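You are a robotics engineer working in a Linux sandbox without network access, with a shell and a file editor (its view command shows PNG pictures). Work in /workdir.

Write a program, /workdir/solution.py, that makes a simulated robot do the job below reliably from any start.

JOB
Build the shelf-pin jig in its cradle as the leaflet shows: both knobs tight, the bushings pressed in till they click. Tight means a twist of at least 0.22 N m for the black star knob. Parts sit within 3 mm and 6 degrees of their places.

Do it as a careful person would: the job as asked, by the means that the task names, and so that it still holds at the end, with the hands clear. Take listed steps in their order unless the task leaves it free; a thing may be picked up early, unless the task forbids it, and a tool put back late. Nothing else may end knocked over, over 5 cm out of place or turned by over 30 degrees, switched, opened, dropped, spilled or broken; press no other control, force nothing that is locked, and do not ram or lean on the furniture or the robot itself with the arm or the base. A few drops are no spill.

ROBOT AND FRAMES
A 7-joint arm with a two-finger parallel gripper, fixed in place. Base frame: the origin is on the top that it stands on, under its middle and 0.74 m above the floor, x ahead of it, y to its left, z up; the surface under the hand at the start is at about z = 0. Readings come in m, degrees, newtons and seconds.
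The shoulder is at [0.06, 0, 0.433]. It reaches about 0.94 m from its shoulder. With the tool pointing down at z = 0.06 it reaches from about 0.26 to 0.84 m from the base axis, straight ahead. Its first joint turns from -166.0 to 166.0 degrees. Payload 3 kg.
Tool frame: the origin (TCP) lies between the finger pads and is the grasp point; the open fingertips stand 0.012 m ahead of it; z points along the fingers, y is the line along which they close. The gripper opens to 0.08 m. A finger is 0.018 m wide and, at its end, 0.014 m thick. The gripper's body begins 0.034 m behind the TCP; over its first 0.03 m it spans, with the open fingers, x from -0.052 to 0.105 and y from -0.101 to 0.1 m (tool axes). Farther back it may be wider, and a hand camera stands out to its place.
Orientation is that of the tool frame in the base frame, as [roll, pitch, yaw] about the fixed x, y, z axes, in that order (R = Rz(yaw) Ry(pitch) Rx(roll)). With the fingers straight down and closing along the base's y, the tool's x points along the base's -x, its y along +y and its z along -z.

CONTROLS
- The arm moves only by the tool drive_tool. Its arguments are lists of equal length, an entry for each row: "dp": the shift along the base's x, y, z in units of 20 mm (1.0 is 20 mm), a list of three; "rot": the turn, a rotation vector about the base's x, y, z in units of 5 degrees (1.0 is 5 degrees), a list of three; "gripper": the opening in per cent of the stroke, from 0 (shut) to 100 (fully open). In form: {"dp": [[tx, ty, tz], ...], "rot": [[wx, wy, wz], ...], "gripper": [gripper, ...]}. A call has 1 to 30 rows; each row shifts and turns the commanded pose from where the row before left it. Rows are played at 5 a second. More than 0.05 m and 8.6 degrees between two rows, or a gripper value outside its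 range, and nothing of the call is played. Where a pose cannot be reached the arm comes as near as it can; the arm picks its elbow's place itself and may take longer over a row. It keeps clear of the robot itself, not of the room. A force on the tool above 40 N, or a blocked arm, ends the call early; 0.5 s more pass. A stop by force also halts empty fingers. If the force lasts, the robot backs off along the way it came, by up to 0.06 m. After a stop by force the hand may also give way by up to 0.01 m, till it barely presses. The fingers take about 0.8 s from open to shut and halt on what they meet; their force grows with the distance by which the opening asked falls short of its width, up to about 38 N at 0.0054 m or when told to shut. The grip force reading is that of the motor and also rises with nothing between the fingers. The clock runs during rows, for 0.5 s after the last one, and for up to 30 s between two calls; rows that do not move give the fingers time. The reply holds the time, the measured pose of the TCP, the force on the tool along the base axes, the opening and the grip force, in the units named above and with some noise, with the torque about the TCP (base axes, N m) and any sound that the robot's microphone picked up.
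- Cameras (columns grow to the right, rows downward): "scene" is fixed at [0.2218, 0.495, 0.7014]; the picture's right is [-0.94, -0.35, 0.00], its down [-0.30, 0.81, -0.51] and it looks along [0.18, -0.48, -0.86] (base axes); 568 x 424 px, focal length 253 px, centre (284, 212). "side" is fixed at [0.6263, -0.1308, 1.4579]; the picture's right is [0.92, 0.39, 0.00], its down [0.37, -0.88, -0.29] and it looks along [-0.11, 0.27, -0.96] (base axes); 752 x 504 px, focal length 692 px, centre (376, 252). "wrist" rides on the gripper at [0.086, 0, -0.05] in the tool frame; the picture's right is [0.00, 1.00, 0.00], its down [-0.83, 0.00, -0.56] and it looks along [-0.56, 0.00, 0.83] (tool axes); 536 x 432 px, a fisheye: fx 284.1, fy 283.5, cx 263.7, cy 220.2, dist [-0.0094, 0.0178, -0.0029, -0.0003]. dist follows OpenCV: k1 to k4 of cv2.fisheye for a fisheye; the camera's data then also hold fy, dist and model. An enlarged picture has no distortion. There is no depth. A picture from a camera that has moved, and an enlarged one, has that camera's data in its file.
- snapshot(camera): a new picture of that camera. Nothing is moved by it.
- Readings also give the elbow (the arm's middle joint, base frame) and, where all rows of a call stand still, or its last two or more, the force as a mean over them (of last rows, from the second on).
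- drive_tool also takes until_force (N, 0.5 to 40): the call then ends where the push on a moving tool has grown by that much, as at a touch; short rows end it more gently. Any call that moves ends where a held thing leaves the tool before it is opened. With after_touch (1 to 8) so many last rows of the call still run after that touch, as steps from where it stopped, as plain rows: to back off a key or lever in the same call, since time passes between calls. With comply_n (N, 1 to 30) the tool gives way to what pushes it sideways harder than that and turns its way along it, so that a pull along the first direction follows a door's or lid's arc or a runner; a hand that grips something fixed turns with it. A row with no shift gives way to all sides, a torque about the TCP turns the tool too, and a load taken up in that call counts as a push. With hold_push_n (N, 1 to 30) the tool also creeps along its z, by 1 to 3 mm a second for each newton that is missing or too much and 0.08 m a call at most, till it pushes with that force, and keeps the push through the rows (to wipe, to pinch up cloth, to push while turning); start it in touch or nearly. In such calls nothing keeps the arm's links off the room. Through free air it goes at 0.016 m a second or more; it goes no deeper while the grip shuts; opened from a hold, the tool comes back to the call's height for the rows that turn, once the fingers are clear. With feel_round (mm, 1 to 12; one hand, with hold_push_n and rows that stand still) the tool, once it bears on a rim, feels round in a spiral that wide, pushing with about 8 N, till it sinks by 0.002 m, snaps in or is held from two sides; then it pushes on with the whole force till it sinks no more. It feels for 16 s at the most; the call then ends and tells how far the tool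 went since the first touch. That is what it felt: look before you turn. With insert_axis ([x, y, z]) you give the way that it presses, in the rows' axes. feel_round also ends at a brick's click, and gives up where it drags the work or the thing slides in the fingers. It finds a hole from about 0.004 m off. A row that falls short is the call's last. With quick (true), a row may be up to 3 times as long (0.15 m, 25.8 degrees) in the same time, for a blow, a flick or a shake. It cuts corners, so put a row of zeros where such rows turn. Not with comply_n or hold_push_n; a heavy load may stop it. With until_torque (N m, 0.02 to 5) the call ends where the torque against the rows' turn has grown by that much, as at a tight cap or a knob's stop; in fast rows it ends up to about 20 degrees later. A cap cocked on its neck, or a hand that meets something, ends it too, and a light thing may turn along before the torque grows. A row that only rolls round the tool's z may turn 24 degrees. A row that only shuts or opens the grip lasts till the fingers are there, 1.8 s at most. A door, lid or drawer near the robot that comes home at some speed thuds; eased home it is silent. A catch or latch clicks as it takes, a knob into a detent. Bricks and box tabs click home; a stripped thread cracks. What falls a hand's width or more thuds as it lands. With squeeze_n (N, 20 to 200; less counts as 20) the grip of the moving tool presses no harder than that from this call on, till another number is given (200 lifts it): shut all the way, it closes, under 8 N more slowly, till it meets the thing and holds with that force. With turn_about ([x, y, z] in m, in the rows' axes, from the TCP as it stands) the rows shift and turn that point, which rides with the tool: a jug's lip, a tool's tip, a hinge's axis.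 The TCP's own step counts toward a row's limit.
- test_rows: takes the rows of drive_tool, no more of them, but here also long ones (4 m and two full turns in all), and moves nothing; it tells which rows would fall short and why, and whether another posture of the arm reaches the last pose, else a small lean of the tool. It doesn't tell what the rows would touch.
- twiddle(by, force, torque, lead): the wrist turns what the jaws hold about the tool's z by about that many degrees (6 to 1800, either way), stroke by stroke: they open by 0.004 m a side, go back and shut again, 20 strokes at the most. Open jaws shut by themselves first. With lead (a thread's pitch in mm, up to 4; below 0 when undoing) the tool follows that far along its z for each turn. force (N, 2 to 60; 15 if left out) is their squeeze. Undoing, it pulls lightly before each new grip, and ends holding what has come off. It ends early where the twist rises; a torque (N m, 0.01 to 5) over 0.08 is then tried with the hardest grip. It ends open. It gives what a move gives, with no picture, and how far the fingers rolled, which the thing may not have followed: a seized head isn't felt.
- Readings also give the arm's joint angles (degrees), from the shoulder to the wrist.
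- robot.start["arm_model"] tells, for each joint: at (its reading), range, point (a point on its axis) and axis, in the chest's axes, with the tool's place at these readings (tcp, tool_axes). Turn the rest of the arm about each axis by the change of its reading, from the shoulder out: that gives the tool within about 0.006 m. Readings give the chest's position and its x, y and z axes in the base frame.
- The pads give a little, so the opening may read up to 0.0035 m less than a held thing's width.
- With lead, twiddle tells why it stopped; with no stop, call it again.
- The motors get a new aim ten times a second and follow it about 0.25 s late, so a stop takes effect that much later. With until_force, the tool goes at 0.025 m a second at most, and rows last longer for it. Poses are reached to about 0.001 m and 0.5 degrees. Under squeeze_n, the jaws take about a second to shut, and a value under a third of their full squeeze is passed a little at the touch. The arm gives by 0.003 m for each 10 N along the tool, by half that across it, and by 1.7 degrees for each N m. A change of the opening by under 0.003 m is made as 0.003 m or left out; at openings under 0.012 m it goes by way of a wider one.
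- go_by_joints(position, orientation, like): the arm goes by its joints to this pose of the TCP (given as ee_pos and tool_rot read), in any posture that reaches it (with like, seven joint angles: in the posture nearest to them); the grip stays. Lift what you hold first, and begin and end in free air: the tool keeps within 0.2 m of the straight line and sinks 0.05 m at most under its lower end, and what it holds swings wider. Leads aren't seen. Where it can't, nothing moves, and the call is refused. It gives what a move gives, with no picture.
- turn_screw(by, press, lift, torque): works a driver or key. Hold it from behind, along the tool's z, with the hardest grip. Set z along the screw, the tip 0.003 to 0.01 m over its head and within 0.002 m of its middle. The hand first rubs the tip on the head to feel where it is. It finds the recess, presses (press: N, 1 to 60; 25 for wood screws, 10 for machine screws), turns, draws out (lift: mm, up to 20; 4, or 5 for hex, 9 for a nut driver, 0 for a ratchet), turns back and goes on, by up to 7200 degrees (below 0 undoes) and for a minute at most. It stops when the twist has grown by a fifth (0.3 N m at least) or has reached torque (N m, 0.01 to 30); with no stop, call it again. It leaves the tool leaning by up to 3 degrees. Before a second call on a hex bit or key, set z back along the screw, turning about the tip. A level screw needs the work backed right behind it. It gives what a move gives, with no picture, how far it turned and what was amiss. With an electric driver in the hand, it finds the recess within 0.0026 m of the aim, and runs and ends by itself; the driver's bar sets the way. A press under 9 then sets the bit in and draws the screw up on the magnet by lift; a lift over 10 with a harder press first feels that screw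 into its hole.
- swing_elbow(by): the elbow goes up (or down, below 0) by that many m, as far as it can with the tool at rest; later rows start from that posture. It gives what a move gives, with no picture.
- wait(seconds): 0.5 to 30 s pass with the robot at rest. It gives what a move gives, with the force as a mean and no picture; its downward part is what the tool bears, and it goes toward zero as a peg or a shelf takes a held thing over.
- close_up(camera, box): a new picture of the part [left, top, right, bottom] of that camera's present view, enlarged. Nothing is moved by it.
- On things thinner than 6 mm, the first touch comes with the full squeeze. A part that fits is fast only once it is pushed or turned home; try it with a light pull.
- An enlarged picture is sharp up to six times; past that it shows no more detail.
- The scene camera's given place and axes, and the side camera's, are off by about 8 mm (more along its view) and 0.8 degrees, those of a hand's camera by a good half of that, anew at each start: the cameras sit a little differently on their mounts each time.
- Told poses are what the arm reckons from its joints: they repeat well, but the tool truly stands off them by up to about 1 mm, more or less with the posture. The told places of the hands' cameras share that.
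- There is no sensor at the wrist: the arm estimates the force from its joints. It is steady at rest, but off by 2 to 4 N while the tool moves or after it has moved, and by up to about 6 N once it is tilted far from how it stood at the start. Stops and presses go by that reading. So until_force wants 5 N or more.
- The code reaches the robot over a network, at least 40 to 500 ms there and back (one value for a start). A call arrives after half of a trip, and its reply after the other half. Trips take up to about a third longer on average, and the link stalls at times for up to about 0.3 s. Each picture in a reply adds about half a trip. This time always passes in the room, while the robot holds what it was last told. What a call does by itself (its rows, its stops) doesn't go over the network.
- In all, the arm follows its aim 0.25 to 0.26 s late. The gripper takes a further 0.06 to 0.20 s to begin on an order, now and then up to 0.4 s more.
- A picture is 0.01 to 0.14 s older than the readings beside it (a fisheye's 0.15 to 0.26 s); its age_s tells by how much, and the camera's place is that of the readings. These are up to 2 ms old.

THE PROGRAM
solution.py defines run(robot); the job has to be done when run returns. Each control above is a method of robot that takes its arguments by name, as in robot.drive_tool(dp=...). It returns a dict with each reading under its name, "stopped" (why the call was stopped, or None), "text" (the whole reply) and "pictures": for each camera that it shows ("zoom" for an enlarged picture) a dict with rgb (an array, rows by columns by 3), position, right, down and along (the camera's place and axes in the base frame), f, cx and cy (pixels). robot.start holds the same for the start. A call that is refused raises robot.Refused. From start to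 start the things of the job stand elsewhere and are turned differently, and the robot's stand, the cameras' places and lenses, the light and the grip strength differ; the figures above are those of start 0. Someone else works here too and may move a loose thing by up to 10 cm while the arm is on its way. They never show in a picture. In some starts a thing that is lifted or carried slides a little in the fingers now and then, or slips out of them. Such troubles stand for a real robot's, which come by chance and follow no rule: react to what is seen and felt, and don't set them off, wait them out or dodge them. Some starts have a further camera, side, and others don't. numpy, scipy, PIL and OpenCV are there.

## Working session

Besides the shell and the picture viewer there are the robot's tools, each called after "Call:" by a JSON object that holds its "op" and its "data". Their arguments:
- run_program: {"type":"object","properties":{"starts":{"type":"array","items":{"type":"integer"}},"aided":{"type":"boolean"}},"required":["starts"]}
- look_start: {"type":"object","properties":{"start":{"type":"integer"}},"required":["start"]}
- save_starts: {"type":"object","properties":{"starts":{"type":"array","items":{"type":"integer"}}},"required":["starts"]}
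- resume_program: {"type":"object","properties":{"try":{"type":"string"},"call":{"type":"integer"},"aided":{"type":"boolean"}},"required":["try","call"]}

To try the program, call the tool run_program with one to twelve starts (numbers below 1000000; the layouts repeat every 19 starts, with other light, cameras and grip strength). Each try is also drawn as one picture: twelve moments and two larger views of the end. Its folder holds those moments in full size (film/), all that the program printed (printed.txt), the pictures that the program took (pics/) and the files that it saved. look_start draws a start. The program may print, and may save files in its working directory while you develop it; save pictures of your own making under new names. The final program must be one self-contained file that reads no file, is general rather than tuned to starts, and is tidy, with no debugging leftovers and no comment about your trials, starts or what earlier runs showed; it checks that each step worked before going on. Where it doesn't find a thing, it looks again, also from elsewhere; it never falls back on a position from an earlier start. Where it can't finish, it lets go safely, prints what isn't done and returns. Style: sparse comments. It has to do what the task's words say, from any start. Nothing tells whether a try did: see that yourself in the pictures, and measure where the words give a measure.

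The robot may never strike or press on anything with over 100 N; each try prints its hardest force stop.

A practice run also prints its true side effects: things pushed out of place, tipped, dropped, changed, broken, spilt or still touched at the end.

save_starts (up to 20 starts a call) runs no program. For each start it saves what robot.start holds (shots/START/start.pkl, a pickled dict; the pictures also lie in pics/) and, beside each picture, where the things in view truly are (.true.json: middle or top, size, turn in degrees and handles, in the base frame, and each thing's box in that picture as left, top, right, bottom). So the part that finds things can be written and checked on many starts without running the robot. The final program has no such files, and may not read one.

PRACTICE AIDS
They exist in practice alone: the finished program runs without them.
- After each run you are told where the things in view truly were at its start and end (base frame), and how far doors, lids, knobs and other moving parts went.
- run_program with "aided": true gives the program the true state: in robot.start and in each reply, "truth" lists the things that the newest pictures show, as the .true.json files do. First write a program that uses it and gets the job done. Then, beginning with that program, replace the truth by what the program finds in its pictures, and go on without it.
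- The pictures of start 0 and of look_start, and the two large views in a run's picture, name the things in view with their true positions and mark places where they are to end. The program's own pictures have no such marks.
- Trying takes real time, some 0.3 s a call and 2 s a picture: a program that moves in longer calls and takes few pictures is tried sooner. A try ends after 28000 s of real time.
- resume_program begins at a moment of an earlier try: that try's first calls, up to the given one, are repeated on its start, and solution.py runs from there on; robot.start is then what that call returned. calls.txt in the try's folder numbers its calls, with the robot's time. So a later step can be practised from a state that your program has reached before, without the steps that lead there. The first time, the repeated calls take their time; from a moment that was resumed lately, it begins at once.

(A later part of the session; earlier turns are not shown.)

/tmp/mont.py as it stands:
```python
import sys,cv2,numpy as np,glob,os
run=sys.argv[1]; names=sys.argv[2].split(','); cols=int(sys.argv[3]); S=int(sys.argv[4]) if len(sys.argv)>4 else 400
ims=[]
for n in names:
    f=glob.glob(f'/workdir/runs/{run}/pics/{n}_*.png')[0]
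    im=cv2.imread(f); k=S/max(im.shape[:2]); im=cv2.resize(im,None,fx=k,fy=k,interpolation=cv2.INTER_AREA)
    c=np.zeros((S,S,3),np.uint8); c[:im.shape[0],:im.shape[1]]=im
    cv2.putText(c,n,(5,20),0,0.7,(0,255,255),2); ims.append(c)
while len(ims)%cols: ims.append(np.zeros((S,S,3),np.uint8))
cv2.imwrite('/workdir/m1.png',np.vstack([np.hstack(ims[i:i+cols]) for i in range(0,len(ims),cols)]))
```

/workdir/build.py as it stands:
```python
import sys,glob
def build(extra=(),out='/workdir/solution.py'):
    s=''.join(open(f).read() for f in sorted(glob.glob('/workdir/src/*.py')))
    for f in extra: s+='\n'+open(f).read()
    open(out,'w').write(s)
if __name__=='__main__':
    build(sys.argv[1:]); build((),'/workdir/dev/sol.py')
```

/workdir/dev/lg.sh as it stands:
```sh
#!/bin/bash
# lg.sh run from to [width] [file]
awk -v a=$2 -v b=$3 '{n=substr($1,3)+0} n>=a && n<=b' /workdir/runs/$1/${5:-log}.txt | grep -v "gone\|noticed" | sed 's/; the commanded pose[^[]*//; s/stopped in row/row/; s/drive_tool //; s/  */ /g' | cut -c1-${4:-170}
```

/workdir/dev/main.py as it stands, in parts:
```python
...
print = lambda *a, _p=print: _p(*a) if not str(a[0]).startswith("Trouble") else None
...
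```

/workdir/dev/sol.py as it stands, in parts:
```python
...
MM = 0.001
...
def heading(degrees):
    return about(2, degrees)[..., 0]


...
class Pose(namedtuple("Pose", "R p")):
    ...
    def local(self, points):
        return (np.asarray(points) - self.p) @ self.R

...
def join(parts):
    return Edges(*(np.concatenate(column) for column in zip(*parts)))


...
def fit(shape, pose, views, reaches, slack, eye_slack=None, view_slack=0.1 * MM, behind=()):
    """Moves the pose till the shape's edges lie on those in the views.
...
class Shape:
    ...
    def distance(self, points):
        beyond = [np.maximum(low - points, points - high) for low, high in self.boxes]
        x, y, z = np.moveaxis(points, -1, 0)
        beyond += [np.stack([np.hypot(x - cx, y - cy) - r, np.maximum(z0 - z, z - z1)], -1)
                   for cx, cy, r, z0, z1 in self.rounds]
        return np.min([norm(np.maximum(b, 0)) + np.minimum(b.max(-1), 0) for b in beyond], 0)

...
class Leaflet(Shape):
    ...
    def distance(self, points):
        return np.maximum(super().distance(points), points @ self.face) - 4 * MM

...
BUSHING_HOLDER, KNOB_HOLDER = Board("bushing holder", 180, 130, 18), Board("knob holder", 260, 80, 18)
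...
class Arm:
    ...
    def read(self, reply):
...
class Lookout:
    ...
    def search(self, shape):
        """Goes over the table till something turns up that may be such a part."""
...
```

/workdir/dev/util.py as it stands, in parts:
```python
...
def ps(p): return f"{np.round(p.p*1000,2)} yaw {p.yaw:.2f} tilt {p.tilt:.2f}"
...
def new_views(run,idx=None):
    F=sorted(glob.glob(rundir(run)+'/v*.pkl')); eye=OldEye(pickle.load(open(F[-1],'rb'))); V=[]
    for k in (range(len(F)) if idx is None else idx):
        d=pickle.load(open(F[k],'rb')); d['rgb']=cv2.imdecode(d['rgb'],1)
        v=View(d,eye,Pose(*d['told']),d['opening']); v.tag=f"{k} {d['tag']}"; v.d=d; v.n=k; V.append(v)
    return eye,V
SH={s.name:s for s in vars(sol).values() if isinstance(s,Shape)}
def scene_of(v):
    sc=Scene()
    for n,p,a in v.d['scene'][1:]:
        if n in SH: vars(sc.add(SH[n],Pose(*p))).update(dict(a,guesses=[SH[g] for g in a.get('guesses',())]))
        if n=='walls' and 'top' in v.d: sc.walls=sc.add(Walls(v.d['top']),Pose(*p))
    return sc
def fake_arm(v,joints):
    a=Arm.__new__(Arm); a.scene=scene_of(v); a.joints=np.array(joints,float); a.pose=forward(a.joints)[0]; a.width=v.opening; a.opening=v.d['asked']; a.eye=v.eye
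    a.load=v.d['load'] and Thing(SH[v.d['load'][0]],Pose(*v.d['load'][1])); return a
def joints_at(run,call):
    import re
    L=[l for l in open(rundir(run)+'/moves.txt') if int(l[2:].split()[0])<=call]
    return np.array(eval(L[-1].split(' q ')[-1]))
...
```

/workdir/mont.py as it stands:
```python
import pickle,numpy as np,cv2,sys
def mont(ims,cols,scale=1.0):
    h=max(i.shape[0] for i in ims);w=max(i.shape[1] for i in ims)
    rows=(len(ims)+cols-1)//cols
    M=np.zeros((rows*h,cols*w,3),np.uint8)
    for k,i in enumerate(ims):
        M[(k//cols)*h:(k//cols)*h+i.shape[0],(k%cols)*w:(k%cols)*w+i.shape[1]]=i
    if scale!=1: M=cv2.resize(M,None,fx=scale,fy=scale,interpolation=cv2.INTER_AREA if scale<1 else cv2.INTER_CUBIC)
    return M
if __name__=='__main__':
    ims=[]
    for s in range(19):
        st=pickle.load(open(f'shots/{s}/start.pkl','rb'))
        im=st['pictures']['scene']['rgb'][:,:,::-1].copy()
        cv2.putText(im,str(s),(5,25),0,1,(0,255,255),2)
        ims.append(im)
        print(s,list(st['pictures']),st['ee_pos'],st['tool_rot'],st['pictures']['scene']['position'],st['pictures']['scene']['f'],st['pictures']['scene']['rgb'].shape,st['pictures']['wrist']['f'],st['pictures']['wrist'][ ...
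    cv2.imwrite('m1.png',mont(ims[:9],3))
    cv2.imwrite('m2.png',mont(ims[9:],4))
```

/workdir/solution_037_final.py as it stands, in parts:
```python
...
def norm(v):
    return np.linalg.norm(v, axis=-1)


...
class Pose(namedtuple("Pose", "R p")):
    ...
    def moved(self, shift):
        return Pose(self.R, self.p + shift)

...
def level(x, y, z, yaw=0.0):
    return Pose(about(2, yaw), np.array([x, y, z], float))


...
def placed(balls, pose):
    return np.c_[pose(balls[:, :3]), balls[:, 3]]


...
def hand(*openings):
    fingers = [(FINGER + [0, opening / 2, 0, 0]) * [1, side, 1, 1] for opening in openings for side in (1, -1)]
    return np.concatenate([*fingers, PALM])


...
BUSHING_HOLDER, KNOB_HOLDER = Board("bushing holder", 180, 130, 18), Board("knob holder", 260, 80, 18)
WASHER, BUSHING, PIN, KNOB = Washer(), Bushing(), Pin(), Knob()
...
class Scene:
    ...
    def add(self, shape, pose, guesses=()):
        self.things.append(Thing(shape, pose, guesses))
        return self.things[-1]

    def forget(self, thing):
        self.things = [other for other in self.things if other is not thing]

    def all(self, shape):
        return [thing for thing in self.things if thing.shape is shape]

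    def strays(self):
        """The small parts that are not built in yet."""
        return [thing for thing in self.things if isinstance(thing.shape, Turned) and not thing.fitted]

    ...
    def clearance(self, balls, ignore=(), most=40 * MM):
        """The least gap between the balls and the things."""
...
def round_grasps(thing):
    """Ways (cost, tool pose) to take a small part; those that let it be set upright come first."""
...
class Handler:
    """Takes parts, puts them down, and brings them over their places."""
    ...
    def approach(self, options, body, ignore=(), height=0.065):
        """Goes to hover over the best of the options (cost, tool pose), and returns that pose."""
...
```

```bash
cd /workdir; cat dev/util.py | head -70; grep -n "LOG(" src/*.py | cut -c1-190; grep -h "passed its limit" runs/03[0-8]*/moves.txt | sed -E 's/.*(\{[^}]*\}).*limit at ([0-9]+) N.*/\2 \1/; s/^\[c.*(go_by_joints|drive_tool).*limit at ([0-9]+) N.*/\2 \1/' | sort -rn | awk '{k=$2 $3 $4; n[k]++; if(!(k in m)) m[k]=$1; l[k]=l[k]" "$1} END{for(k in n) print k, n[k], substr(l[k],1,60)}'
```

```text
import sys,glob,pickle; sys.path[:0]=['/workdir','/workdir/dev']
import build; build.build((),'/workdir/dev/sol.py')
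import sol
from sol import *
from mont import mont
np.set_printoptions(suppress=True,precision=2,linewidth=200)
def old_views(run,pat=None):
    L=pickle.load(open(glob.glob(f'/workdir/runs/{run}*')[0]+'/log.pkl','rb'))
    L=[p for p in L if abs(np.linalg.norm(p['position']-p['p'])-0.1)<0.02]
    eye=Eye(L[0],Pose(L[0]['R'],L[0]['p'])); V=[]
    for p in L:
        v=View(p,eye,eye.note(p,Pose(p['R'],p['p'])),p['gw']); v.tag=p['tag']; V.append(v)
    return eye,V
def draw(v,items,scale=1,im=None):
    if im is None: im=cv2.resize(v.rgb[:,:,::-1],None,fx=scale,fy=scale,interpolation=cv2.INTER_CUBIC)
    for shape,pose in items:
        e=shape.visible(pose.local(v.camera.p)); P=pose(e.point); P=P[v.shows(P)]
        for u in (v.project(P)+0.5)*scale-0.5: cv2.circle(im,(int(u[0]*16),int(u[1]*16)),12,(0,255,0),-1,cv2.LINE_AA,4)
    cv2.putText(im,getattr(v,'tag',''),(5,20),0,0.6,(0,255,255),2)
    return im
def ps(p): return f"{np.round(p.p*1000,2)} yaw {p.yaw:.2f} tilt {p.tilt:.2f}"
import os
class OldEye(Eye):
    def __init__(s,d): s.told_mount=Pose(*d['mount']); s.error=d['error']; s.gain=d['gain']; s.lens=None
def rundir(run): return sorted(glob.glob(f'/workdir/runs/{run}*' if '_' not in run else f'/workdir/runs/{run}'))[0]
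def new_views(run,idx=None):
    F=sorted(glob.glob(rundir(run)+'/v*.pkl')); eye=OldEye(pickle.load(open(F[-1],'rb'))); V=[]
    for k in (range(len(F)) if idx is None else idx):
        d=pickle.load(open(F[k],'rb')); d['rgb']=cv2.imdecode(d['rgb'],1)
        v=View(d,eye,Pose(*d['told']),d['opening']); v.tag=f"{k} {d['tag']}"; v.d=d; v.n=k; V.append(v)
    return eye,V
SH={s.name:s for s in vars(sol).values() if isinstance(s,Shape)}
def scene_of(v):
    sc=Scene()
    for n,p,a in v.d['scene'][1:]:
        if n in SH: vars(sc.add(SH[n],Pose(*p))).update(dict(a,guesses=[SH[g] for g in a.get('guesses',())]))
        if n=='walls' and 'top' in v.d: sc.walls=sc.add(Walls(v.d['top']),Pose(*p))
    return sc
def fake_arm(v,joints):
    a=Arm.__new__(Arm); a.scene=scene_of(v); a.joints=np.array(joints,float); a.pose=forward(a.joints)[0]; a.width=v.opening; a.opening=v.d['asked']; a.eye=v.eye
    a.load=v.d['load'] and Thing(SH[v.d['load'][0]],Pose(*v.d['load'][1])); return a
def joints_at(run,call):
    import re
    L=[l for l in open(rundir(run)+'/moves.txt') if int(l[2:].split()[0])<=call]
    return np.array(eval(L[-1].split(' q ')[-1]))
_src=open('/workdir/dev/log.py').read(); exec(_src[_src.index('def _fmt'):_src.index('def LOG')])
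sol.LOG=lambda *a: print(' '.join(map(_fmt,a)))
src/e_z_parts.py:141:            LOG("  recognised", shape, found, fresh[0].shapes, "on plate" * bool(plate))
src/g_survey.py:41:            LOG(shape.name, found)
src/g_survey.py:46:        LOG("noticed", self.scene.strays())
src/g_survey.py:52:        LOG("table", frame.yaw, (top - frame.local(self.cradle.pose.p))[:, :2].T.ravel())
src/g_survey.py:67:            LOG("leaflet", found)
src/g_survey.py:71:                LOG("cradle", found)
src/g_survey.py:89:        LOG("calibration", found, len(close), arm.eye.error[:3] / MM, np.degrees(arm.eye.error[3:]))
src/g_survey.py:140:                LOG("gone", thing)
src/g_survey.py:183:            LOG("located", shape, found)
src/g_survey.py:201:            LOG("picked out", shape, found)
src/h_handling.py:127:        LOG("grasp", thing, "tool", tool, arm.joints)
src/h_handling.py:138:        LOG("last look", found)
src/h_handling.py:162:        LOG("gripped", arm.width / MM, held)
src/h_handling.py:190:        LOG("in hand", found, found.pose.axis, arm.width / MM)
src/h_handling.py:245:        LOG("drag", thing, shift / MM, tool, arm.joints)
src/h_handling.py:268:        LOG("park", tool, tool @ arm.load.pose)
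src/h_handling.py:297:                LOG("turn up", grasp, arm.joints)
src/h_handling.py:300:                LOG("gripped", arm.width / MM)
src/i_job.py:24:        LOG("red", red)
src/i_job.py:30:    LOG("seen in", off / MM, pose.tilt, score)
src/i_job.py:61:                LOG("TROUBLE", trouble)
src/i_job.py:75:            LOG("DONE", steps[0][0])
src/i_job.py:156:        LOG("bring", tool, arm.joints)
src/i_job.py:182:                LOG("  felt", (arm.carried()[0].pose.p - seat.p) / MM)
src/i_job.py:183:        LOG("  lowered", (arm.carried()[0].pose.p - seat.p) / MM)
src/i_job.py:196:        LOG("seated", off)
src/i_job.py:200:        LOG("  level", seat.inverse() @ thing.pose)
src/i_job.py:225:        LOG("target", (found.pose.p - base.pose.p) / MM, found.score)
src/i_job.py:278:        LOG("  stroke", roll, before, arm.twist, arm.width / MM, arm.joints[6], stalled)
src/i_job.py:289:        LOG("  landed", (arm.carried()[0].pose.p - seat.p) / MM)
src/i_job.py:292:            LOG("  felt", (arm.carried()[0].pose.p - seat.p) / MM)
src/i_job.py:312:            LOG("  lag", lag, (knob.pose.p - seat.p)[2] / MM)
src/i_job.py:347:        LOG("pressed", proud / MM, arm.clicks)
drive_tool 1  40
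{'until_torque':0.6} 1  66
{'until_force':33} 25  52 49 47 47 46 45 44 44 42 42 42 41 40 40 40 40 40 40 40 40
{'until_force':6} 3  46 40 40
```

```bash
cd /workdir/dev; cat > gstat.py <<'EOF'
from util import *
import re
def vec(s): return np.array([float(x) for x in s.split()])
def axis(tilt,b): 
    t=np.radians(tilt); return np.r_[np.sin(t)*heading(b)[:2],np.cos(t)]
rows=[]
for d in sorted(glob.glob('/workdir/runs/03[0-9]*')+glob.glob('/workdir/runs/04*')):
    if not os.path.exists(d+'/log.txt') or os.path.basename(d)[:3]<sys.argv[1]: continue
    L=open(d+'/log.txt').read().split('\n')
    for i,l in enumerate(L):
        m=re.search(r'\] grasp (bushing|knob|washer|index pin) \[(.*?)\] yaw \S+ tilt ([\d.]+)(?:@(\S+))? tool \[(.*?)\] yaw (\S+) tilt ([\d.]+)(?:@(\S+))?',l)
        if not m: continue
        sh=SH[m[1]]; p=vec(m[2]); a=axis(float(m[3]),float(m[4] or 0)); tp=vec(m[5]); ta=axis(float(m[7]),float(m[8] or 0))
        g=p+a*sh.grip_height/MM; depth=(g-tp)@ta
        ydir=heading(float(m[6])+90); skew=np.degrees(np.arcsin(abs(a@ydir)))
        out='?'; w=None; ev=[]
        for k in L[i+1:]:
            if '] grasp ' in k or '] drag ' in k: break
            if 'gripped' in k and w is None: w=float(k.split('gripped')[1].split()[0])
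            if 'TROUBLE' in k: out=k.split('TROUBLE')[1][5:30]; break
            if 'DONE' in k or '] park' in k: out='ok'; break
        rows.append((os.path.basename(d),l.split()[0],m[1],float(m[3]),180-float(m[7]),depth,skew,w,out))
from collections import Counter
for name in ('bushing','knob','washer','index pin'):
    R=[r for r in rows if r[2]==name]
    print(name,len(R),Counter(r[-1] for r in R))
for r in rows:
    if r[-1]!='ok' and 'not where' not in r[-1] or (r[2]=='bushing' and (r[5]>10.2 or 15<r[6]<75)): print(r[0],r[1],r[2],'tilt %.0f pitch %.0f depth %.1f skew %.0f'%r[3:7],r[7],r[8])
EOF
python3 gstat.py 032
```

```text
bushing 242 Counter({'ok': 221, 'bushing slipped out of th': 11, 'bushing is not where it w': 3, 'fingers missed the bushin': 3, 'guide plate has left its ': 3, 'fingers did not get round': 1})
knob 129 Counter({'ok': 121, 'knob is not where it was': 4, 'fingers missed the knob': 3, 'e is no room for the hand': 1})
washer 75 Counter({'ok': 73, 'washer is not where it wa': 2})
index pin 90 Counter({'ok': 74, 'index pin is not where it': 9, 'index pin has turned in t': 4, 'index pin could not be se': 1, 'index pin does not sit ri': 1, 'fingers did not get round': 1})
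032_start33 [c173 index pin tilt 90 pitch 47 depth 7.3 skew 0 13.0 index pin could not be se
032_start33 [c371 index pin tilt 90 pitch 28 depth 8.7 skew 9 13.0 index pin does not sit ri
032_start33 [c527 index pin tilt 90 pitch 28 depth 6.9 skew 0 14.0 index pin has turned in t
032_start33 [c574 index pin tilt 90 pitch 28 depth 8.7 skew 0 13.2 index pin has turned in t
032_start33 [c626 index pin tilt 90 pitch 28 depth 8.7 skew 0 13.1 index pin has turned in t
032_start33 [c680 index pin tilt 90 pitch 28 depth 8.7 skew 0 12.5 index pin has turned in t
033_start33 [c618 index pin tilt 90 pitch 40 depth 7.5 skew 9 None fingers did not get round
034_start40 [c541 bushing tilt 3 pitch 12 depth 10.9 skew 0 18.4 ok
034_start40 [c682 bushing tilt 78 pitch 52 depth 11.1 skew 0 18.4 ok
034_start42 [c529 bushing tilt 3 pitch 12 depth 10.9 skew 0 17.9 ok
034_start43 [c260 knob tilt 0 pitch 0 depth 5.5 skew 0 0.0 fingers missed the knob
034_start44 [c541 bushing tilt 0 pitch 0 depth 11.0 skew 0 18.5 ok
034_start45 [c492 bushing tilt 69 pitch 22 depth 8.0 skew 0 18.2 bushing slipped out of th
034_start45 [c670 bushing tilt 180 pitch 52 depth 11.1 skew 0 17.9 ok
034_start46 [c468 bushing tilt 3 pitch 12 depth 10.9 skew 0 18.3 ok
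034_start47 [c74 knob tilt 0 pitch 12 depth 5.5 skew 0 33.3 e is no room for the hand
034_start49 [c504 bushing tilt 0 pitch 0 depth 11.0 skew 0 18.3 ok
034_start49 [c547 bushing tilt 0 pitch 0 depth 8.0 skew 0 0.0 fingers missed the bushin
034_start52 [c545 bushing tilt 69 pitch 29 depth 8.0 skew 16 18.4 ok
034_start52 [c619 bushing tilt 0 pitch 0 depth 11.0 skew 0 18.2 ok
035_start51 [c633 bushing tilt 68 pitch 29 depth 10.6 skew 0 18.2 ok
035_start51 [c754 bushing tilt 0 pitch 0 depth 11.0 skew 0 17.9 ok
035_start53 [c522 bushing tilt 3 pitch 0 depth 11.0 skew 0 18.2 ok
035_start54 [c453 bushing tilt 1 pitch 0 depth 8.0 skew 1 0.0 fingers missed the bushin
035_start54 [c567 bushing tilt 0 pitch 0 depth 11.0 skew 0 18.4 ok
035_start54 [c689 bushing tilt 5 pitch 22 depth 8.0 skew 0 18.4 bushing slipped out of th
035_start54 [c715 bushing tilt 89 pitch 32 depth 10.6 skew 27 20.2 ok
035_start55 [c587 bushing tilt 1 pitch 0 depth 8.0 skew 0 18.1 guide plate has left its 
035_start55 [c653 bushing tilt 2 pitch 0 depth 8.0 skew 1 18.4 guide plate has left its 
035_start55 [c775 bushing tilt 2 pitch 0 depth 8.0 skew 0 18.1 guide plate has left its 
035_start56 [c622 bushing tilt 0 pitch 0 depth 8.0 skew 0 18.3 bushing slipped out of th
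035_start56 [c649 bushing tilt 68 pitch 0 depth 11.0 skew 17 17.9 ok
035_start57 [c306 knob tilt 1 pitch 0 depth 5.5 skew 0 0.0 fingers missed the knob
035_start57 [c555 bushing tilt 0 pitch 0 depth 11.0 skew 0 None bushing is not where it w
035_start57 [c630 bushing tilt 0 pitch 0 depth 8.0 skew 0 18.4 bushing slipped out of th
035_start58 [c561 bushing tilt 3 pitch 0 depth 11.0 skew 0 17.8 ok
035_start58 [c648 bushing tilt 69 pitch 22 depth 10.8 skew 0 18.4 ok
035_start58 [c730 bushing tilt 69 pitch 52 depth 11.1 skew 33 8.9 ok
036_start2001 [c518 bushing tilt 0 pitch 0 depth 11.0 skew 0 18.5 ok
036_start2003 [c466 bushing tilt 3 pitch 12 depth 10.9 skew 0 18.4 ok
036_start2006 [c527 bushing tilt 0 pitch 0 depth 11.0 skew 0 18.1 ok
036_start2008 [c612 bushing tilt 69 pitch 29 depth 10.6 skew 0 18.2 bushing slipped out of th
036_start2008 [c804 bushing tilt 91 pitch 52 depth 9.8 skew 0 18.3 bushing slipped out of th
036_start2009 [c548 bushing tilt 74 pitch 29 depth 9.3 skew 18 19.4 ok
036_start2013 [c254 knob tilt 0 pitch 0 depth 5.5 skew 0 0.0 fingers missed the knob
036_start2016 [c54 bushing tilt 3 pitch 0 depth 11.0 skew 0 18.3 ok
036_start2018 [c535 bushing tilt 2 pitch 0 depth 11.0 skew 0 18.5 ok
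036_start2018 [c626 bushing tilt 0 pitch 0 depth 8.0 skew 0 18.5 bushing slipped out of th
036_start2018 [c656 bushing tilt 90 pitch 29 depth 10.6 skew 27 19.9 ok
036_start2018 [c799 bushing tilt 83 pitch 52 depth 11.1 skew 35 0.0 fingers missed the bushin
036_start2018 [c880 bushing tilt 69 pitch 12 depth 8.0 skew 69 20.8 ok
036_start2018 [c1024 bushing tilt 0 pitch 0 depth 8.0 skew 0 18.5 bushing slipped out of th
036_start2018 [c1089 bushing tilt 0 pitch 0 depth 8.0 skew 0 18.5 bushing slipped out of th
038_start3006 [c654 bushing tilt 2 pitch 0 depth 11.0 skew 0 18.1 ok
038_start3006 [c776 bushing tilt 69 pitch 52 depth 11.1 skew 34 None fingers did not get round
038_start3006 [c796 bushing tilt 69 pitch 52 depth 11.1 skew 34 8.9 ok
038_start3025 [c563 bushing tilt 2 pitch 0 depth 11.0 skew 0 17.8 ok
038_start3025 [c788 bushing tilt 68 pitch 52 depth 11.1 skew 9 18.5 ok
038_start3044 [c544 bushing tilt 3 pitch 0 depth 11.0 skew 0 18.4 ok
038_start3044 [c751 bushing tilt 69 pitch 52 depth 11.1 skew 33 9.0 bushing slipped out of th
038_start3044 [c875 bushing tilt 74 pitch 29 depth 10.6 skew 0 18.2 ok
038_start3063 [c655 bushing tilt 2 pitch 0 depth 11.0 skew 0 18.2 ok
038_start3063 [c846 bushing tilt 69 pitch 52 depth 8.9 skew 41 8.8 ok
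038_start3063 [c880 bushing tilt 90 pitch 52 depth 9.8 skew 0 18.2 bushing slipped out of th
038_start3063 [c914 bushing tilt 180 pitch 52 depth 11.1 skew 0 17.9 ok
```

```bash
cd /workdir; for x in "035_start58 730" "036_start2018 799" "038_start3044 751" "038_start3063 846" "038_start3025 788" "034_start40 682"; do set -- $x; echo "== $1"; dev/lg.sh $1 $2 $(($2+10)) 170; dev/lg.sh $1 $(($2+3)) $(($2+5)) 170 moves; done; dev/lg.sh 038_start3063 805 846 170;  grep -h "\] drag" runs/03[2-6]*/log.txt | cut -c1-190
```

```text
== 035_start58
[c730 1222s v175] grasp bushing [ -4.34 258.65 9.01] yaw 84.37 tilt 69.3@159 tool [-16.35 263.31 20.88] yaw -56.91 tilt 128.0@-57 [ 97.6 42.4 13.3 126.6 -19.6 65.8 5.7]
[c732 1223s v176] last look [ -4.05 258.84 8.93] yaw 84.61 tilt 69.3@159 score 0.75
[c735 1230s v176] gripped 8.9 [-2.2 -8. 16.11] yaw -148.69 tilt 144.6@108
[c739 1234s v177] in hand [-2.02 -1.09 21.35] yaw -138.72 tilt 146.1@178 score 0.35 [-0.56 0.02 -0.83] 8.9
[c733 1226s] {'until_force': 9} [-24.5 276.5 33.1] F [-0.3 1. -0.8] w 35.9 rot [179.9, -51.9, -56.7] T [-0.23, -0.02, -0.19] q [97.1, 44.8, 11.8, 130.6, -22.0, 59.6, 7.2]
[c734 1228s] {'until_force': 7} [-17. 264. 20.5] F [-2. 0.5 1.3] w 35.9 rot [180.0, -52.4, -56.7] T [-0.02, -0.06, -0.01] q [97.2, 46.4, 11.0, 131.5, -23.2, 57.6, 7.9]
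[c735 1230s] [-17.1 264. 20.6] F [-2.3 0.5 1.6] w 8.9 rot [179.9, -52.4, -56.7] T [-0.01, -0.07, -0.01] q [97.2, 46.4, 11.0, 131.5, -23.1, 57.6, 7.9]
== 036_start2018
[c799 1489s v193] grasp bushing [ 73.16 265.22 10.11] yaw 1.92 tilt 83.3@89 tool [ 69.71 275.87 20.68] yaw -55.39 tilt 128.0@-55 [ 94.8 40.3 6.4 130. -25.1 62.4 -0.6]
[c801 1490s v194] last look [ 73.55 264.76 10.08] yaw 2.30 tilt 83.3@89 score 0.45
[c804 1498s v194] gripped 0 [-2.09 2.66 15.82] yaw -93.32 tilt 134.6@-125
[c805 1499s v194] TROUBLE the fingers missed the bushing
[c802 1493s] {'until_force': 9} [ 61.1 289.1 32.4] F [ 1.4 -0.2 1.5] w 35.9 rot [-179.8, -52.3, -55.5] T [0.08, 0.14, -0.25] q [94.1, 43.4, 4.5, 132.8, -28.2, 57.1, 1.3]
[c803 1496s] {'until_force': 7} [ 69.3 275.4 21.5] F [2. 0.1 2.5] w 35.9 rot [-180.0, -51.8, -54.8] T [0.07, 0.16, -0.19] q [93.8, 44.5, 3.6, 134.6, -30.1, 53.9, 2.1]
[c804 1498s] [ 69.3 275.4 21.5] F [1.9 0.2 2.5] w 0 rot [-180.0, -51.8, -54.8] T [0.06, 0.16, -0.2] q [93.8, 44.5, 3.6, 134.6, -30.1, 53.9, 2.1]
== 038_start3044
[c751 1318s v182] grasp bushing [ 71.24 258.44 8.53] yaw 15.38 tilt 69.0@96 tool [ 69.79 271.24 20.43] yaw -47.79 tilt 128.0@-48 [ 90.5 40.3 12.5 132. -34. 63.3 2.7]
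[c753 1319s v183] last look [ 71.74 258.57 8.47] yaw 14.98 tilt 69.0@96 score 0.74
[c756 1326s v183] gripped 9 [-2.26 7.19 16.47] yaw -93.28 tilt 144.7@-109
[c760 1332s v184] in hand [-5.34 0.24 23.4 ] yaw -95.02 tilt 157.1@-177 score 0.40 [-0.39 -0.02 -0.92] 9
[c754 1322s] {'until_force': 9} [ 60.6 283. 33. ] F [-1.1 -5.1 -0.2] w 36.1 rot [-180.0, -52.0, -48.3] T [0.45, -0.03, 0.29] q [89.5, 43.3, 9.7, 134.6, -37.9, 57.9, 4.8]
[c755 1325s] {'until_force': 7} [ 69.4 272. 20.4] F [-2. -4.4 0. ] w 36.1 rot [-179.9, -52.0, -48.4] T [0.43, -0.15, 0.45] q [89.4, 45.0, 8.4, 135.4, -39.9, 55.6, 5.9]
[c756 1326s] [ 70.6 271.6 19.6] F [-1.1 -4.5 -0.7] w 9 rot [-179.8, -52.0, -48.4] T [0.27, -0.2, 0.4] q [89.4, 45.1, 8.3, 135.4, -40.0, 55.5, 6.0]
== 038_start3063
[c846 1266s v197] grasp bushing [ 18.27 221.64 9.8 ] yaw -69.93 tilt 68.8@28 tool [ 24.69 230.03 18.21] yaw -107.36 tilt 128.0@-107 [ 84.9 38.6 2.3 135.7 12.1 57.1 2.9]
[c848 1267s v198] last look [ 18.48 222.6 9.7 ] yaw -69.08 tilt 68.8@28 score 0.72
[c851 1273s v198] gripped 8.8 [-1.15 3.74 13.04] yaw -38.58 tilt 137.5@-101
[c855 1278s v199] in hand [-2.21 0.49 19.57] yaw -55.07 tilt 165.9@174 score 0.36 [-0.24 0.02 -0.97] 8.8
[c849 1270s] {'until_force': 9} [ 29.2 246. 31. ] F [-0.5 -0.8 1.8] w 36 rot [-179.9, -52.4, -106.8] T [0.03, 0.15, 0.23] q [85.2, 42.2, 3.5, 138.6, 12.9, 51.0, 2.8]
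[c850 1272s] {'until_force': 7} [ 24.7 230.7 18.7] F [-0.4 -1.1 0.7] w 36 rot [-179.7, -51.7, -106.5] T [0.07, 0.04, 0.39] q [85.5, 43.8, 4.1, 140.4, 13.1, 47.1, 2.6]
[c851 1273s] [ 24.7 230.7 18.7] F [-0.6 -0.8 0.9] w 8.8 rot [-179.7, -51.7, -106.5] T [0.07, 0.01, 0.42] q [85.5, 43.8, 4.1, 140.4, 13.1, 47.0, 2.6]
== 038_start3025
[c788 1205s v187] grasp bushing [ 68.11 256.73 8.3 ] yaw 27.85 tilt 68.5@104 tool [ 60.22 265.7 20.24] yaw -66.73 tilt 128.0@-67 [ 99.3 40.3 0. 129.5 -12.6 61.7 -2.7]
[c790 1206s v188] last look [ 68.52 257.07 8.24] yaw 28.10 tilt 68.5@105 score 0.79
[c793 1212s v188] gripped 18.5 [-2.85 -4.23 16.7 ] yaw -117.57 tilt 161.5@-153
[c797 1216s v189] in hand [-3.82 -0.26 16.45] yaw -122.56 tilt 163.4@175 score 0.69 [-0.28 0.02 -0.96] 18.5
[c791 1208s] {'until_force': 9} [ 55.5 279.8 33.1] F [-0.6 -0.5 1.5] w 36 rot [-179.9, -51.9, -66.6] T [0.39, 0.05, 0.27] q [98.5, 42.9, -0.8, 133.6, -14.5, 55.1, -1.7]
[c792 1211s] {'until_force': 7} [ 60.1 265.8 20.8] F [0.4 0.4 2.1] w 36 rot [-179.9, -51.8, -66.6] T [0.35, 0.04, 0.16] q [98.3, 44.5, -1.1, 134.9, -15.3, 52.3, -1.1]
[c793 1212s] [ 60.1 265.8 20.6] F [ 0.3 -0.3 2. ] w 18.5 rot [-179.8, -52.3, -66.7] T [0.36, -0.03, 0.2] q [98.4, 44.7, -1.1, 134.5, -15.3, 52.9, -1.0]
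== 034_start40
[c682 1177s v167] grasp bushing [183.18 168.46 9. ] yaw -132.91 tilt 78.2@-28 tool [191.4 159. 20.04] yaw 152.04 tilt 128.0@152 [-23.6 40.8 29.2 154.4 14.5 34.5 19.8]
[c684 1178s v168] last look [182.97 168.9 8.94] yaw -133.02 tilt 78.2@-28 score 0.63
[c687 1185s v168] gripped 18.4 [-1.38 3.35 16.51] yaw -40.68 tilt 153.8@179
[c691 1189s v169] in hand [-1.41 0.28 16.7 ] yaw -33.02 tilt 154.3@-172 score 0.59 [-0.43 -0.06 -0.9 ] 18.4
[c685 1181s] {'until_force': 9} [205.1 151.5 32.3] F [ 1.3 -0.7 0.3] w 36 rot [-179.7, -52.0, 151.5] T [0.17, 0.16, 0.35] q [-20.9, 48.2, 28.2, 155.1, 15.4, 26.1, 19.2]
[c686 1184s] {'until_force': 7} [192.1 160.2 20.2] F [ 1.4 -1.7 1.7] w 36 rot [-179.8, -52.0, 151.5] T [0.15, 0.11, 0.26] q [-19.5, 51.7, 28.0, 155.0, 15.8, 22.5, 19.1]
[c687 1185s] [191.8 160.1 19.6] F [-0.2 -0.9 0.5] w 18.4 rot [-179.8, -52.0, 151.5] T [0.14, 0.09, 0.31] q [-19.5, 51.8, 27.9, 154.9, 15.8, 22.5, 19.0]
[c809 1210s v189] drag bushing [ 73.49 248.15 11.46] yaw -74.27 tilt 0.1 [ 0. 35. 0.] [ 73.49 243.8 36.83] yaw -90.00 tilt 160.0@-90 [ 56.7 20.6 21.9 161.2 -31.7 22.5 20.
[c812 1219s v189] {'hold_push_n': 8, 'insert_axis': [0, 0, -1]} [ 74. 247.2 25.4] F [ 1.6 -0.9 1.6] w 0 [out of reach, approached as far as the arm can: row 3 (row 3: the
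[c841 1256s v197] recognised bushing [ 18.27 221.64 9.8 ] yaw -69.93 tilt 68.8@28 score 0.67 [bushing; knob; washer] 
[c846 1266s v197] grasp bushing [ 18.27 221.64 9.8 ] yaw -69.93 tilt 68.8@28 tool [ 24.69 230.03 18.21] yaw -107.36 tilt 128.0@-107 [ 84.9 38.6 2.3 135.7 12.1 57.1 2.9]
[c28 1148s v8] drag index pin [214.33 387.32  58.78] yaw 179.74 tilt 90.1@-90 [ 9.06 33.81  0.  ] [214.33 387.32  78.72] yaw -30.00 tilt 180.0 [ 62.9  17.2   4.  151.4  -5.9  11.4 -77.4]
[c28 1150s v8] drag index pin [214.35 383.58  58.51] yaw 179.78 tilt 90.0@-90 [ 9.06 33.81  0.  ] [214.35 383.58  78.44] yaw -15.00 tilt 180.0 [ 61.6  17.    4.9 152.   -7.2  11.1 -91.7]
[c360 1584s v90] drag index pin [225.84 445.1   58.33] yaw 1.86 tilt 91.6@93 [35.  0.  0.] [225.84 445.1   78.43] yaw 15.00 tilt 180.0 [  78.3   22.6   -7.2  140.7    9.5   16.9 -132.5]
[c584 1880s v147] drag index pin [122.3  657.31   8.44] yaw -82.86 tilt 89.4@7 [-17.5  -30.31   0.  ] [123.42 653.11  30.92] yaw -75.00 tilt 160.0@-75 [ 88.2  62.1  -2.2  69.3  -4.6  67.7 -1
[c601 1913s v151] drag index pin [111.58 648.59   8.48] yaw -86.83 tilt 89.3@3 [-17.5  -30.31   0.  ] [111.58 648.59  28.66] yaw 105.00 tilt 180.0 [  72.4   49.3   13.5   99.5  -18.7   33.6 
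[c771 2147s v193] drag index pin [225.7  464.75  58.09] yaw 21.79 tilt 89.3@111 [ 30.31 -17.5    0.  ] [225.7  464.75  78.22] yaw -30.00 tilt 180.0 [ 66.   24.2   3.6 137.3  -5.   18.4 -76.3
[c96 157s v31] drag guide plate [781.45 387.35  18.83] yaw 116.84 tilt 0.5 [-30.31 -17.5    0.  ] [784.54 387.35  39.67] yaw 180.00 tilt 155.0@0 [ 36.5  66.1  -9.5  71.9 -14.3  21.9  46.3]
[c726 1344s v175] drag bushing [ 73.45 248.51  10.76] yaw -144.68 tilt 0.2 [ 0. 35.  0.] [ 73.45 244.16  36.14] yaw -90.00 tilt 160.0@-90 [ 57.1  20.8  21.5 161.  -31.   22.2  19.6]
[c746 1394s v179] drag bushing [ 76.77 262.33   9.13] yaw 1.34 tilt 94.5@93 [ 0. 35.  0.] [ 76.77 259.25  33.77] yaw 90.00 tilt 155.0@-90 [  73.7   22.1   10.1  155.3  -13.    28.5 -173.2]
[c127 184s v38] drag guide plate [ 278.59 -787.41   18.74] yaw 19.47 tilt 0.8 [-30.31  17.5    0.  ] [ 278.59 -790.5    39.65] yaw 90.00 tilt 155.0@-90 [-70.1  64.6  -5.3  75.5 -10.3  16.4  
[c128 176s v38] drag guide plate [ 279.12 -788.05   18.97] yaw 19.34 tilt 0.7 [-30.31  17.5    0.  ] [ 279.12 -791.13   39.86] yaw 90.00 tilt 155.0@-90 [-69.6  64.8  -5.8  75.3 -10.1  16.5  
[c125 183s v38] drag guide plate [781.5  387.49  19.04] yaw 116.82 tilt 0.4 [-30.31 -17.5    0.  ] [785.27 389.67  39.51] yaw 30.00 tilt 160.0@30 [  24.4   66.3    4.8   70.    -7.1   24.  -
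[c780 1453s v189] drag bushing [ 73.41 248.96  10.45] yaw 12.33 tilt 0.5 [ 0. 35.  0.] [ 73.41 244.61  35.88] yaw -90.00 tilt 160.0@-90 [ 57.4  20.7  21.3 161.  -30.7  22.3  19.5]
[c822 1535s v198] drag bushing [ 80.95 241.36   8.58] yaw -76.23 tilt 84.2@14 [-9.06 33.81  0.  ] [ 80.95 237.01  33.88] yaw -90.00 tilt 160.0@-90 [ 56.9  20.8  19.9 161.7 -33.3  21.6  20.4]
[c841 1584s v202] drag bushing [ 79.02 249.11  10.97] yaw -75.23 tilt 92.5@15 [ 0. 35.  0.] [ 79.02 244.75  35.3 ] yaw -90.00 tilt 160.0@-90 [ 55.3  21.   22.  160.8 -32.   22.7  19.4]
[c861 1632s v206] drag bushing [ 70.51 260.54   8.88] yaw -100.29 tilt 68.7@-13 [ 0. 35.  0.] [ 70.51 256.19  36.08] yaw -90.00 tilt 160.0@-90 [ 62.   20.8  19.  159.5 -25.6  22.7  16.7]
```

```bash
cd /workdir/dev; cat > t_nudge.py <<'EOF'
from util import *
import time
run='038_start3025'
eye,V=new_views(run,[179]); v=V[0]
q=joints_at(run,745)
for dx in (0,5,10,15,20):
    arm=fake_arm(v,q); sc=arm.scene
    if dx==0: print([(t.shape.name,ps(t.pose)) for t in sc.things if norm(t.pose.p-[0.074,0.249,0])<0.2])
    for t in sc.strays():
        if norm(t.pose.p-[0.074,0.249,0])<0.05: sc.forget(t)
    th=sc.add(BUSHING,level(0.0735,0.2491,0.011,0))
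    h=sc.all(BUSHING_HOLDER)[0]; h.pose=h.pose.moved(np.array([dx,0,0])*MM)
    arm.travel=lambda *a,**k: True; arm.can_follow=lambda *a: True
    H=Handler(arm,None); t0=time.time()
    try:
        tool=H.approach(round_grasps(th),hand(32*MM,20*MM),[th]); print(dx,ps(tool),sc.clearance(placed(hand(32*MM),tool),[th])/MM,time.time()-t0)
    except NoRoom: print(dx,'no room',time.time()-t0)
EOF
python3 t_nudge.py; sed -n 28,151p ../solution_037_final.py; sed -n 215,252p ../src/h_handling.py
```

```text
[('bushing holder', '[159.71 185.48   0.  ] yaw 89.48 tilt 0.00'), ('bushing', '[ 73.54 266.6   10.4 ] yaw 123.19 tilt 0.33')]
0 no room 13.935181140899658
5 [ 69.   252.98  23.5 ] yaw 90.00 tilt 151.00 1.2028308338543485 14.888091564178467
10 [ 73.5  252.98  23.5 ] yaw 90.00 tilt 151.00 1.702809897486071 7.8166303634643555
15 [ 73.5  253.34  23.28] yaw -90.00 tilt 148.00 6.7031377610659995 5.154895544052124
20 [ 72.84 253.29  23.28] yaw -81.00 tilt 148.00 6.8410523406983055 4.853577375411987
def norm(v):
    return np.linalg.norm(v, axis=-1)


def unit(v):
    v = np.asarray(v, float)
    return v / (norm(v)[..., None] + 1e-12)


def about(axis, degrees):
    a = np.radians(degrees)
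    m = np.zeros(np.shape(a) + (3, 3))
    i, j = (axis + 1) % 3, (axis + 2) % 3
    m[..., axis, axis] = 1
    m[..., i, i] = m[..., j, j] = np.cos(a)
    m[..., j, i], m[..., i, j] = np.sin(a), -np.sin(a)
    return m


def turn(vector):
    return cv2.Rodrigues(np.asarray(vector, float))[0]


def turn_of(matrix):
    return Rotation.from_matrix(matrix).as_rotvec()


def angle(a, b):
    return np.degrees(np.arctan2(norm(np.cross(a, b)), np.sum(np.multiply(a, b), -1)))


def swing(a, b):
    """The shortest turn from direction a to direction b."""
    axis = np.cross(a, b)
    if norm(axis) < 1e-9:
        axis = np.cross(a, [1.0, 0.1, 0.0])
    return turn(unit(axis) * np.radians(angle(a, b)))


def bearing(v):
    return np.degrees(np.arctan2(v[1], v[0]))


def heading(degrees):
    return about(2, degrees)[..., 0]


def tool_axes(yaw, pitch=0.0, lean=0.0):
    """Fingers down; the camera looks toward yaw, and pitch lifts the camera's side."""
    return about(2, yaw) @ DOWN @ about(1, pitch) @ about(0, lean)


class Pose(namedtuple("Pose", "R p")):
    def __matmul__(self, other):
        return Pose(self.R @ other.R, self.R @ other.p + self.p)

    def __call__(self, points):
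        return np.asarray(points) @ self.R.T + self.p

    def local(self, points):
        return (np.asarray(points) - self.p) @ self.R

    def inverse(self):
        return Pose(self.R.T, -self.p @ self.R)

    def moved(self, shift):
        return Pose(self.R, self.p + shift)

    def lifted(self, height):
        return self.moved(UP * height)

    def turned(self, axes):
        return Pose(self.R @ axes, self.p)

    @property
    def yaw(self):
        return bearing(self.R[:, 0])

    @property
    def axis(self):
        return self.R[:, 2]

    @property
    def tilt(self):
        return angle(self.axis, UP)


def level(x, y, z, yaw=0.0):
    return Pose(about(2, yaw), np.array([x, y, z], float))


def between(a, b, share):
    return Pose(turn(turn_of(b.R @ a.R.T) * share) @ a.R, a.p + (b.p - a.p) * share)


def either_way(*sizes):
    return [0] + [sign * size for size in sizes for sign in (1, -1)]


def by_cost(options):
    return sorted(options, key=lambda option: option[0])


def cheapest(options, surcharge):
    """Yields the options (cost, item) by cost plus surcharge, which is None for what won't do."""
    heap = [(cost, k, False, item) for k, (cost, item) in enumerate(options)]
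    heapq.heapify(heap)
    while heap:
        cost, k, judged, item = heapq.heappop(heap)
        if judged:
            yield item
        elif (extra := surcharge(item)) is not None:
            heapq.heappush(heap, (cost + extra, k, True, item))


def in_box(points, box, margin=0.0):
    low, high = box
    return np.all((points > low - margin) & (points < high + margin), axis=-1)


def box_mm(x0, x1, y0, y1, z0, z1):
    return np.sort([[x0, y0, z0], [x1, y1, z1]], axis=0) * MM


        """How far a place on the table is from easy reach, and how crowded."""
        free = self.scene.clearance(np.array([[*spot[:2], 0.01, 0], [*spot[:2], 0.15, 0.08]]), ignore, 0.13)
        return 8 * abs(norm(spot) - 0.52) + 200 * max(0, norm(spot) - 0.75) - 50 * free

    def drag(self, thing):
        """Draws a part that can't be gripped to a handier place, under the shut fingertips."""
        arm, scene, balls, body = self.arm, self.scene, thing.balls, hand(0)

        def hindrance(step):
            swept = np.concatenate([balls + [*step[:2] * share, 4 * MM, 0] for share in (0.3, 0.6, 1)])
            return (self.awkwardness(thing.pose.p + step, [thing, *scene.all(REST)])
                    - scene.clearance(swept, [thing], 2 * MM) / MM)

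        def free_shifts(tool):
            return [(cost, shift) for cost, shift in shifts if cost < shifts[0][0] + 1
                    and scene.clearance(placed(body, tool.moved(shift)), [thing], 3 * MM) > 2 * MM]

        shifts, options = by_cost((hindrance(shift), shift) for shift in 35 * MM * heading(np.arange(0, 360, 15))), []
        for x, y in itertools.product(either_way(40, 80), either_way(18)):
            if x == y == 0 or not isinstance(thing.shape, Turned) and thing.shape.contains(np.array([x, y, 0]) * MM):
                point = thing.pose([x * MM, y * MM, 0])
                point[2] = balls[norm(balls[:, :2] - point[:2]) < 20 * MM, 2].max()
                for yaw, pitch in itertools.product(range(0, 360, 15), (0, -25, 20, 33, 45)):
                    axes = tool_axes(yaw, pitch)
                    tool = Pose(axes, point - axes @ [-9 * np.sign(pitch), 0, 12] * MM)
                    for cost, _ in free_shifts(tool)[:1]:
                        options.append((5 * cost + (abs(x) + abs(y) + abs(pitch)) / 20, tool))
        arm.grip(0)
        tool = self.approach(options, body, [thing])
        shift = free_shifts(tool)[0][1]
        LOG("drag", thing, shift / MM, tool, arm.joints)
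        arm.move(tool.moved(-8 * MM * tool.axis), 0.025, until_force=9)
        arm.move(tool.moved(8 * MM * tool.axis), 0.005, until_force=6)
        arm.move(arm.pose.moved(shift), 0.012, hold_push_n=8, insert_axis=[0, 0, -1])
        thing.pose = thing.pose.moved(shift / 2)

    def park(self):
        """Sets the held part down on a free, handy piece of the table."""
```

```bash
cd /workdir/dev; cat > t_refit.py <<'EOF'
from util import *
import time
from multiprocessing import Pool
def one(d):
    run=os.path.basename(d); eye,V=new_views(run); out=[]
    k=20
    while k<len(V)-3:
        G=V[k:k+4]
        if [v.dist is not None for v in G]==[True,False,True,False] and G[1].d['calls']==G[0].d['calls']+1 and G[3].d['calls']==G[2].d['calls']+1 and G[2].d['calls']-G[1].d['calls']<9:
            c=G[1].camera; pt=c.p+c.axis*(0.015-c.p[2])/c.axis[2]
            sc=scene_of(G[3])
            for h in sc.all(BUSHING_HOLDER)+sc.all(KNOB_HOLDER):
                if h.shape.distance(h.pose.local(pt))<0.06 and norm(c.p-pt)<0.25:
                    res=[]; t0=time.process_time()
                    for off in ([0,0,0],[10,3,0],[-4,-11,0],[17,0,0],[0,25,0]):
                        f=fit(h.shape,h.pose.moved(np.array(off)*MM),G,[24,10,4,2],[20,20,0,0,0,4],view_slack=0.4*MM)
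                        res.append(f)
                    out.append(f"{run} v{k} {h.shape.name[:4]} d={np.round((res[0].pose.p-h.pose.p)[:2]/MM,1)} {np.round(res[0].pose.p[:2]/MM,1)} dyaw {res[0].pose.yaw-h.pose.yaw:.1f} s={res[0].score:.2f} | "+' '.join(f"{norm(f.pose.p-res[0].pose.p)/MM:.1f}/{f.score:.2f}" for f in res[1:])+f" t{(time.process_time()-t0)/5:.2f}")
            k+=4
        else: k+=1
    return out
with Pool(4) as P:
    for o in P.map(one,sorted(glob.glob('/workdir/runs/038*'))+sorted(glob.glob('/workdir/runs/036*'))):
        for l in o: print(l)
EOF
python3 t_refit.py > /tmp/refit.txt; wc -l /tmp/refit.txt; grep 038 /tmp/refit.txt | head -24; python3 - <<'EOF'
import re
for l in open('/tmp/refit.txt'):
    d=[float(x) for x in re.search(r'd=\[(.*?)\]',l)[1].split()]; s=float(re.search(r's=(\S+)',l)[1]); e=[float(x) for x in re.findall(r'([\d.]+)/',l)]
    if l.startswith('036') and (max(map(abs,d))>2 or s<0.7 or max(e)>1): print(l,end='')
EOF
```

```text
87 /tmp/refit.txt
038_start3006 v45 knob d=[-0.3 -0.4] [697.6 199.9] dyaw -0.0 s=0.91 | 0.0/0.91 0.0/0.91 0.0/0.91 0.0/0.91 t0.04
038_start3006 v55 knob d=[ 0.  -0.6] [697.9 199.8] dyaw 0.0 s=0.85 | 0.0/0.85 0.0/0.85 0.0/0.85 0.0/0.85 t0.04
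038_start3006 v65 knob d=[-0.3 -0.2] [697.7 200.1] dyaw 0.0 s=0.92 | 0.0/0.92 0.0/0.92 0.0/0.92 0.0/0.92 t0.04
038_start3006 v103 knob d=[-0.3 -0.3] [697.6 200. ] dyaw 0.0 s=0.91 | 0.0/0.91 0.0/0.91 0.0/0.91 0.0/0.91 t0.03
038_start3006 v144 bush d=[-1.6  0.8] [159.2 185.8] dyaw -0.1 s=0.93 | 0.0/0.92 0.0/0.92 0.0/0.93 0.0/0.92 t0.02
038_start3006 v174 bush d=[-1.7  0.6] [159.1 185.7] dyaw -0.0 s=0.92 | 0.0/0.92 0.0/0.92 0.0/0.92 8.6/0.60 t0.02
038_start3006 v178 bush d=[-1.5  0.5] [159.3 185.6] dyaw -0.1 s=0.94 | 0.0/0.94 0.0/0.94 0.0/0.94 0.0/0.94 t0.02
038_start3006 v183 bush d=[-1.3  0. ] [159.5 185. ] dyaw 0.0 s=0.93 | 0.0/0.93 0.0/0.93 0.0/0.93 0.0/0.93 t0.02
038_start3025 v46 knob d=[ 0.2 -0.1] [697.3 200.1] dyaw -0.0 s=0.89 | 0.0/0.89 0.0/0.89 0.0/0.89 0.0/0.89 t0.04
038_start3025 v56 knob d=[ 0.4 -0.1] [697.5 200. ] dyaw -0.0 s=0.86 | 0.0/0.86 0.0/0.86 0.0/0.86 0.0/0.86 t0.04
038_start3025 v66 knob d=[0.6 0.2] [697.7 200.4] dyaw 0.0 s=0.92 | 0.0/0.92 0.0/0.92 0.0/0.92 0.0/0.92 t0.04
038_start3025 v104 knob d=[0.4 0.5] [697.5 200.7] dyaw 0.1 s=0.89 | 0.0/0.89 0.0/0.89 0.0/0.89 0.0/0.89 t0.03
038_start3025 v145 bush d=[-1.2  0.4] [158.6 185.9] dyaw -0.1 s=0.94 | 0.0/0.94 0.0/0.94 0.0/0.94 0.0/0.94 t0.03
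038_start3025 v175 bush d=[-0.9  0.2] [158.8 185.7] dyaw -0.0 s=0.93 | 0.0/0.93 0.0/0.93 0.0/0.93 0.0/0.93 t0.03
038_start3025 v179 bush d=[-0.9  0.2] [158.8 185.7] dyaw -0.0 s=0.94 | 0.0/0.94 0.0/0.94 0.0/0.94 0.0/0.94 t0.02
038_start3025 v183 bush d=[-0.8  0.1] [158.9 185.6] dyaw -0.0 s=0.94 | 0.0/0.94 0.0/0.94 0.0/0.94 0.0/0.94 t0.02
038_start3044 v51 knob d=[0.5 0.2] [696.6 200.9] dyaw -0.0 s=0.91 | 0.0/0.91 0.0/0.91 0.0/0.91 0.0/0.91 t0.04
038_start3044 v61 knob d=[ 0.7 -0.5] [696.8 200.2] dyaw -0.0 s=0.89 | 0.0/0.89 0.0/0.89 0.0/0.89 0.0/0.89 t0.04
038_start3044 v71 knob d=[0.5 0.2] [696.6 200.9] dyaw -0.0 s=0.91 | 0.0/0.91 0.0/0.90 0.0/0.91 0.0/0.90 t0.04
038_start3044 v144 bush d=[-0.6  0.1] [158.3 185.3] dyaw -0.1 s=0.92 | 0.0/0.92 0.0/0.92 0.0/0.92 0.0/0.92 t0.02
038_start3044 v174 bush d=[-0.4  0.3] [158.5 185.4] dyaw -0.0 s=0.93 | 0.0/0.93 0.0/0.93 0.0/0.93 0.0/0.93 t0.02
038_start3044 v178 bush d=[-0.6  0.4] [158.4 185.5] dyaw -0.1 s=0.93 | 0.0/0.93 0.0/0.93 0.0/0.93 0.0/0.93 t0.02
038_start3044 v239 bush d=[-0.7 -2.4] [158.2 182.7] dyaw 0.8 s=0.74 | 0.0/0.74 0.0/0.74 0.0/0.74 36.9/0.45 t0.02
038_start3063 v45 knob d=[-0.   0.1] [696.4 199.6] dyaw -0.1 s=0.90 | 0.0/0.90 0.0/0.90 0.0/0.90 0.0/0.90 t0.04
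036_start2002 v49 knob d=[-0.3  0.1] [ 231.9 -141.6] dyaw 0.0 s=0.90 | 0.0/0.90 0.0/0.90 0.0/0.90 28.5/0.72 t0.03
036_start2006 v136 bush d=[ 0.1 -0.4] [ 622.1 -186. ] dyaw -0.0 s=0.93 | 0.0/0.93 0.0/0.92 0.0/0.93 36.7/0.41 t0.03
036_start2009 v45 knob d=[ 0.1 -0.2] [193.1 267.9] dyaw -0.0 s=0.92 | 0.0/0.92 0.0/0.92 0.0/0.92 25.6/0.74 t0.03
036_start2013 v45 knob d=[-1.  -0.9] [ 261.1 -165. ] dyaw -0.1 s=0.70 | 0.0/0.69 0.0/0.70 0.0/0.70 26.0/0.69 t0.03
036_start2018 v96 knob d=[0.2 0.1] [697.1 200.3] dyaw -0.0 s=0.91 | 0.0/0.91 0.0/0.91 0.0/0.91 17.9/0.77 t0.02
```

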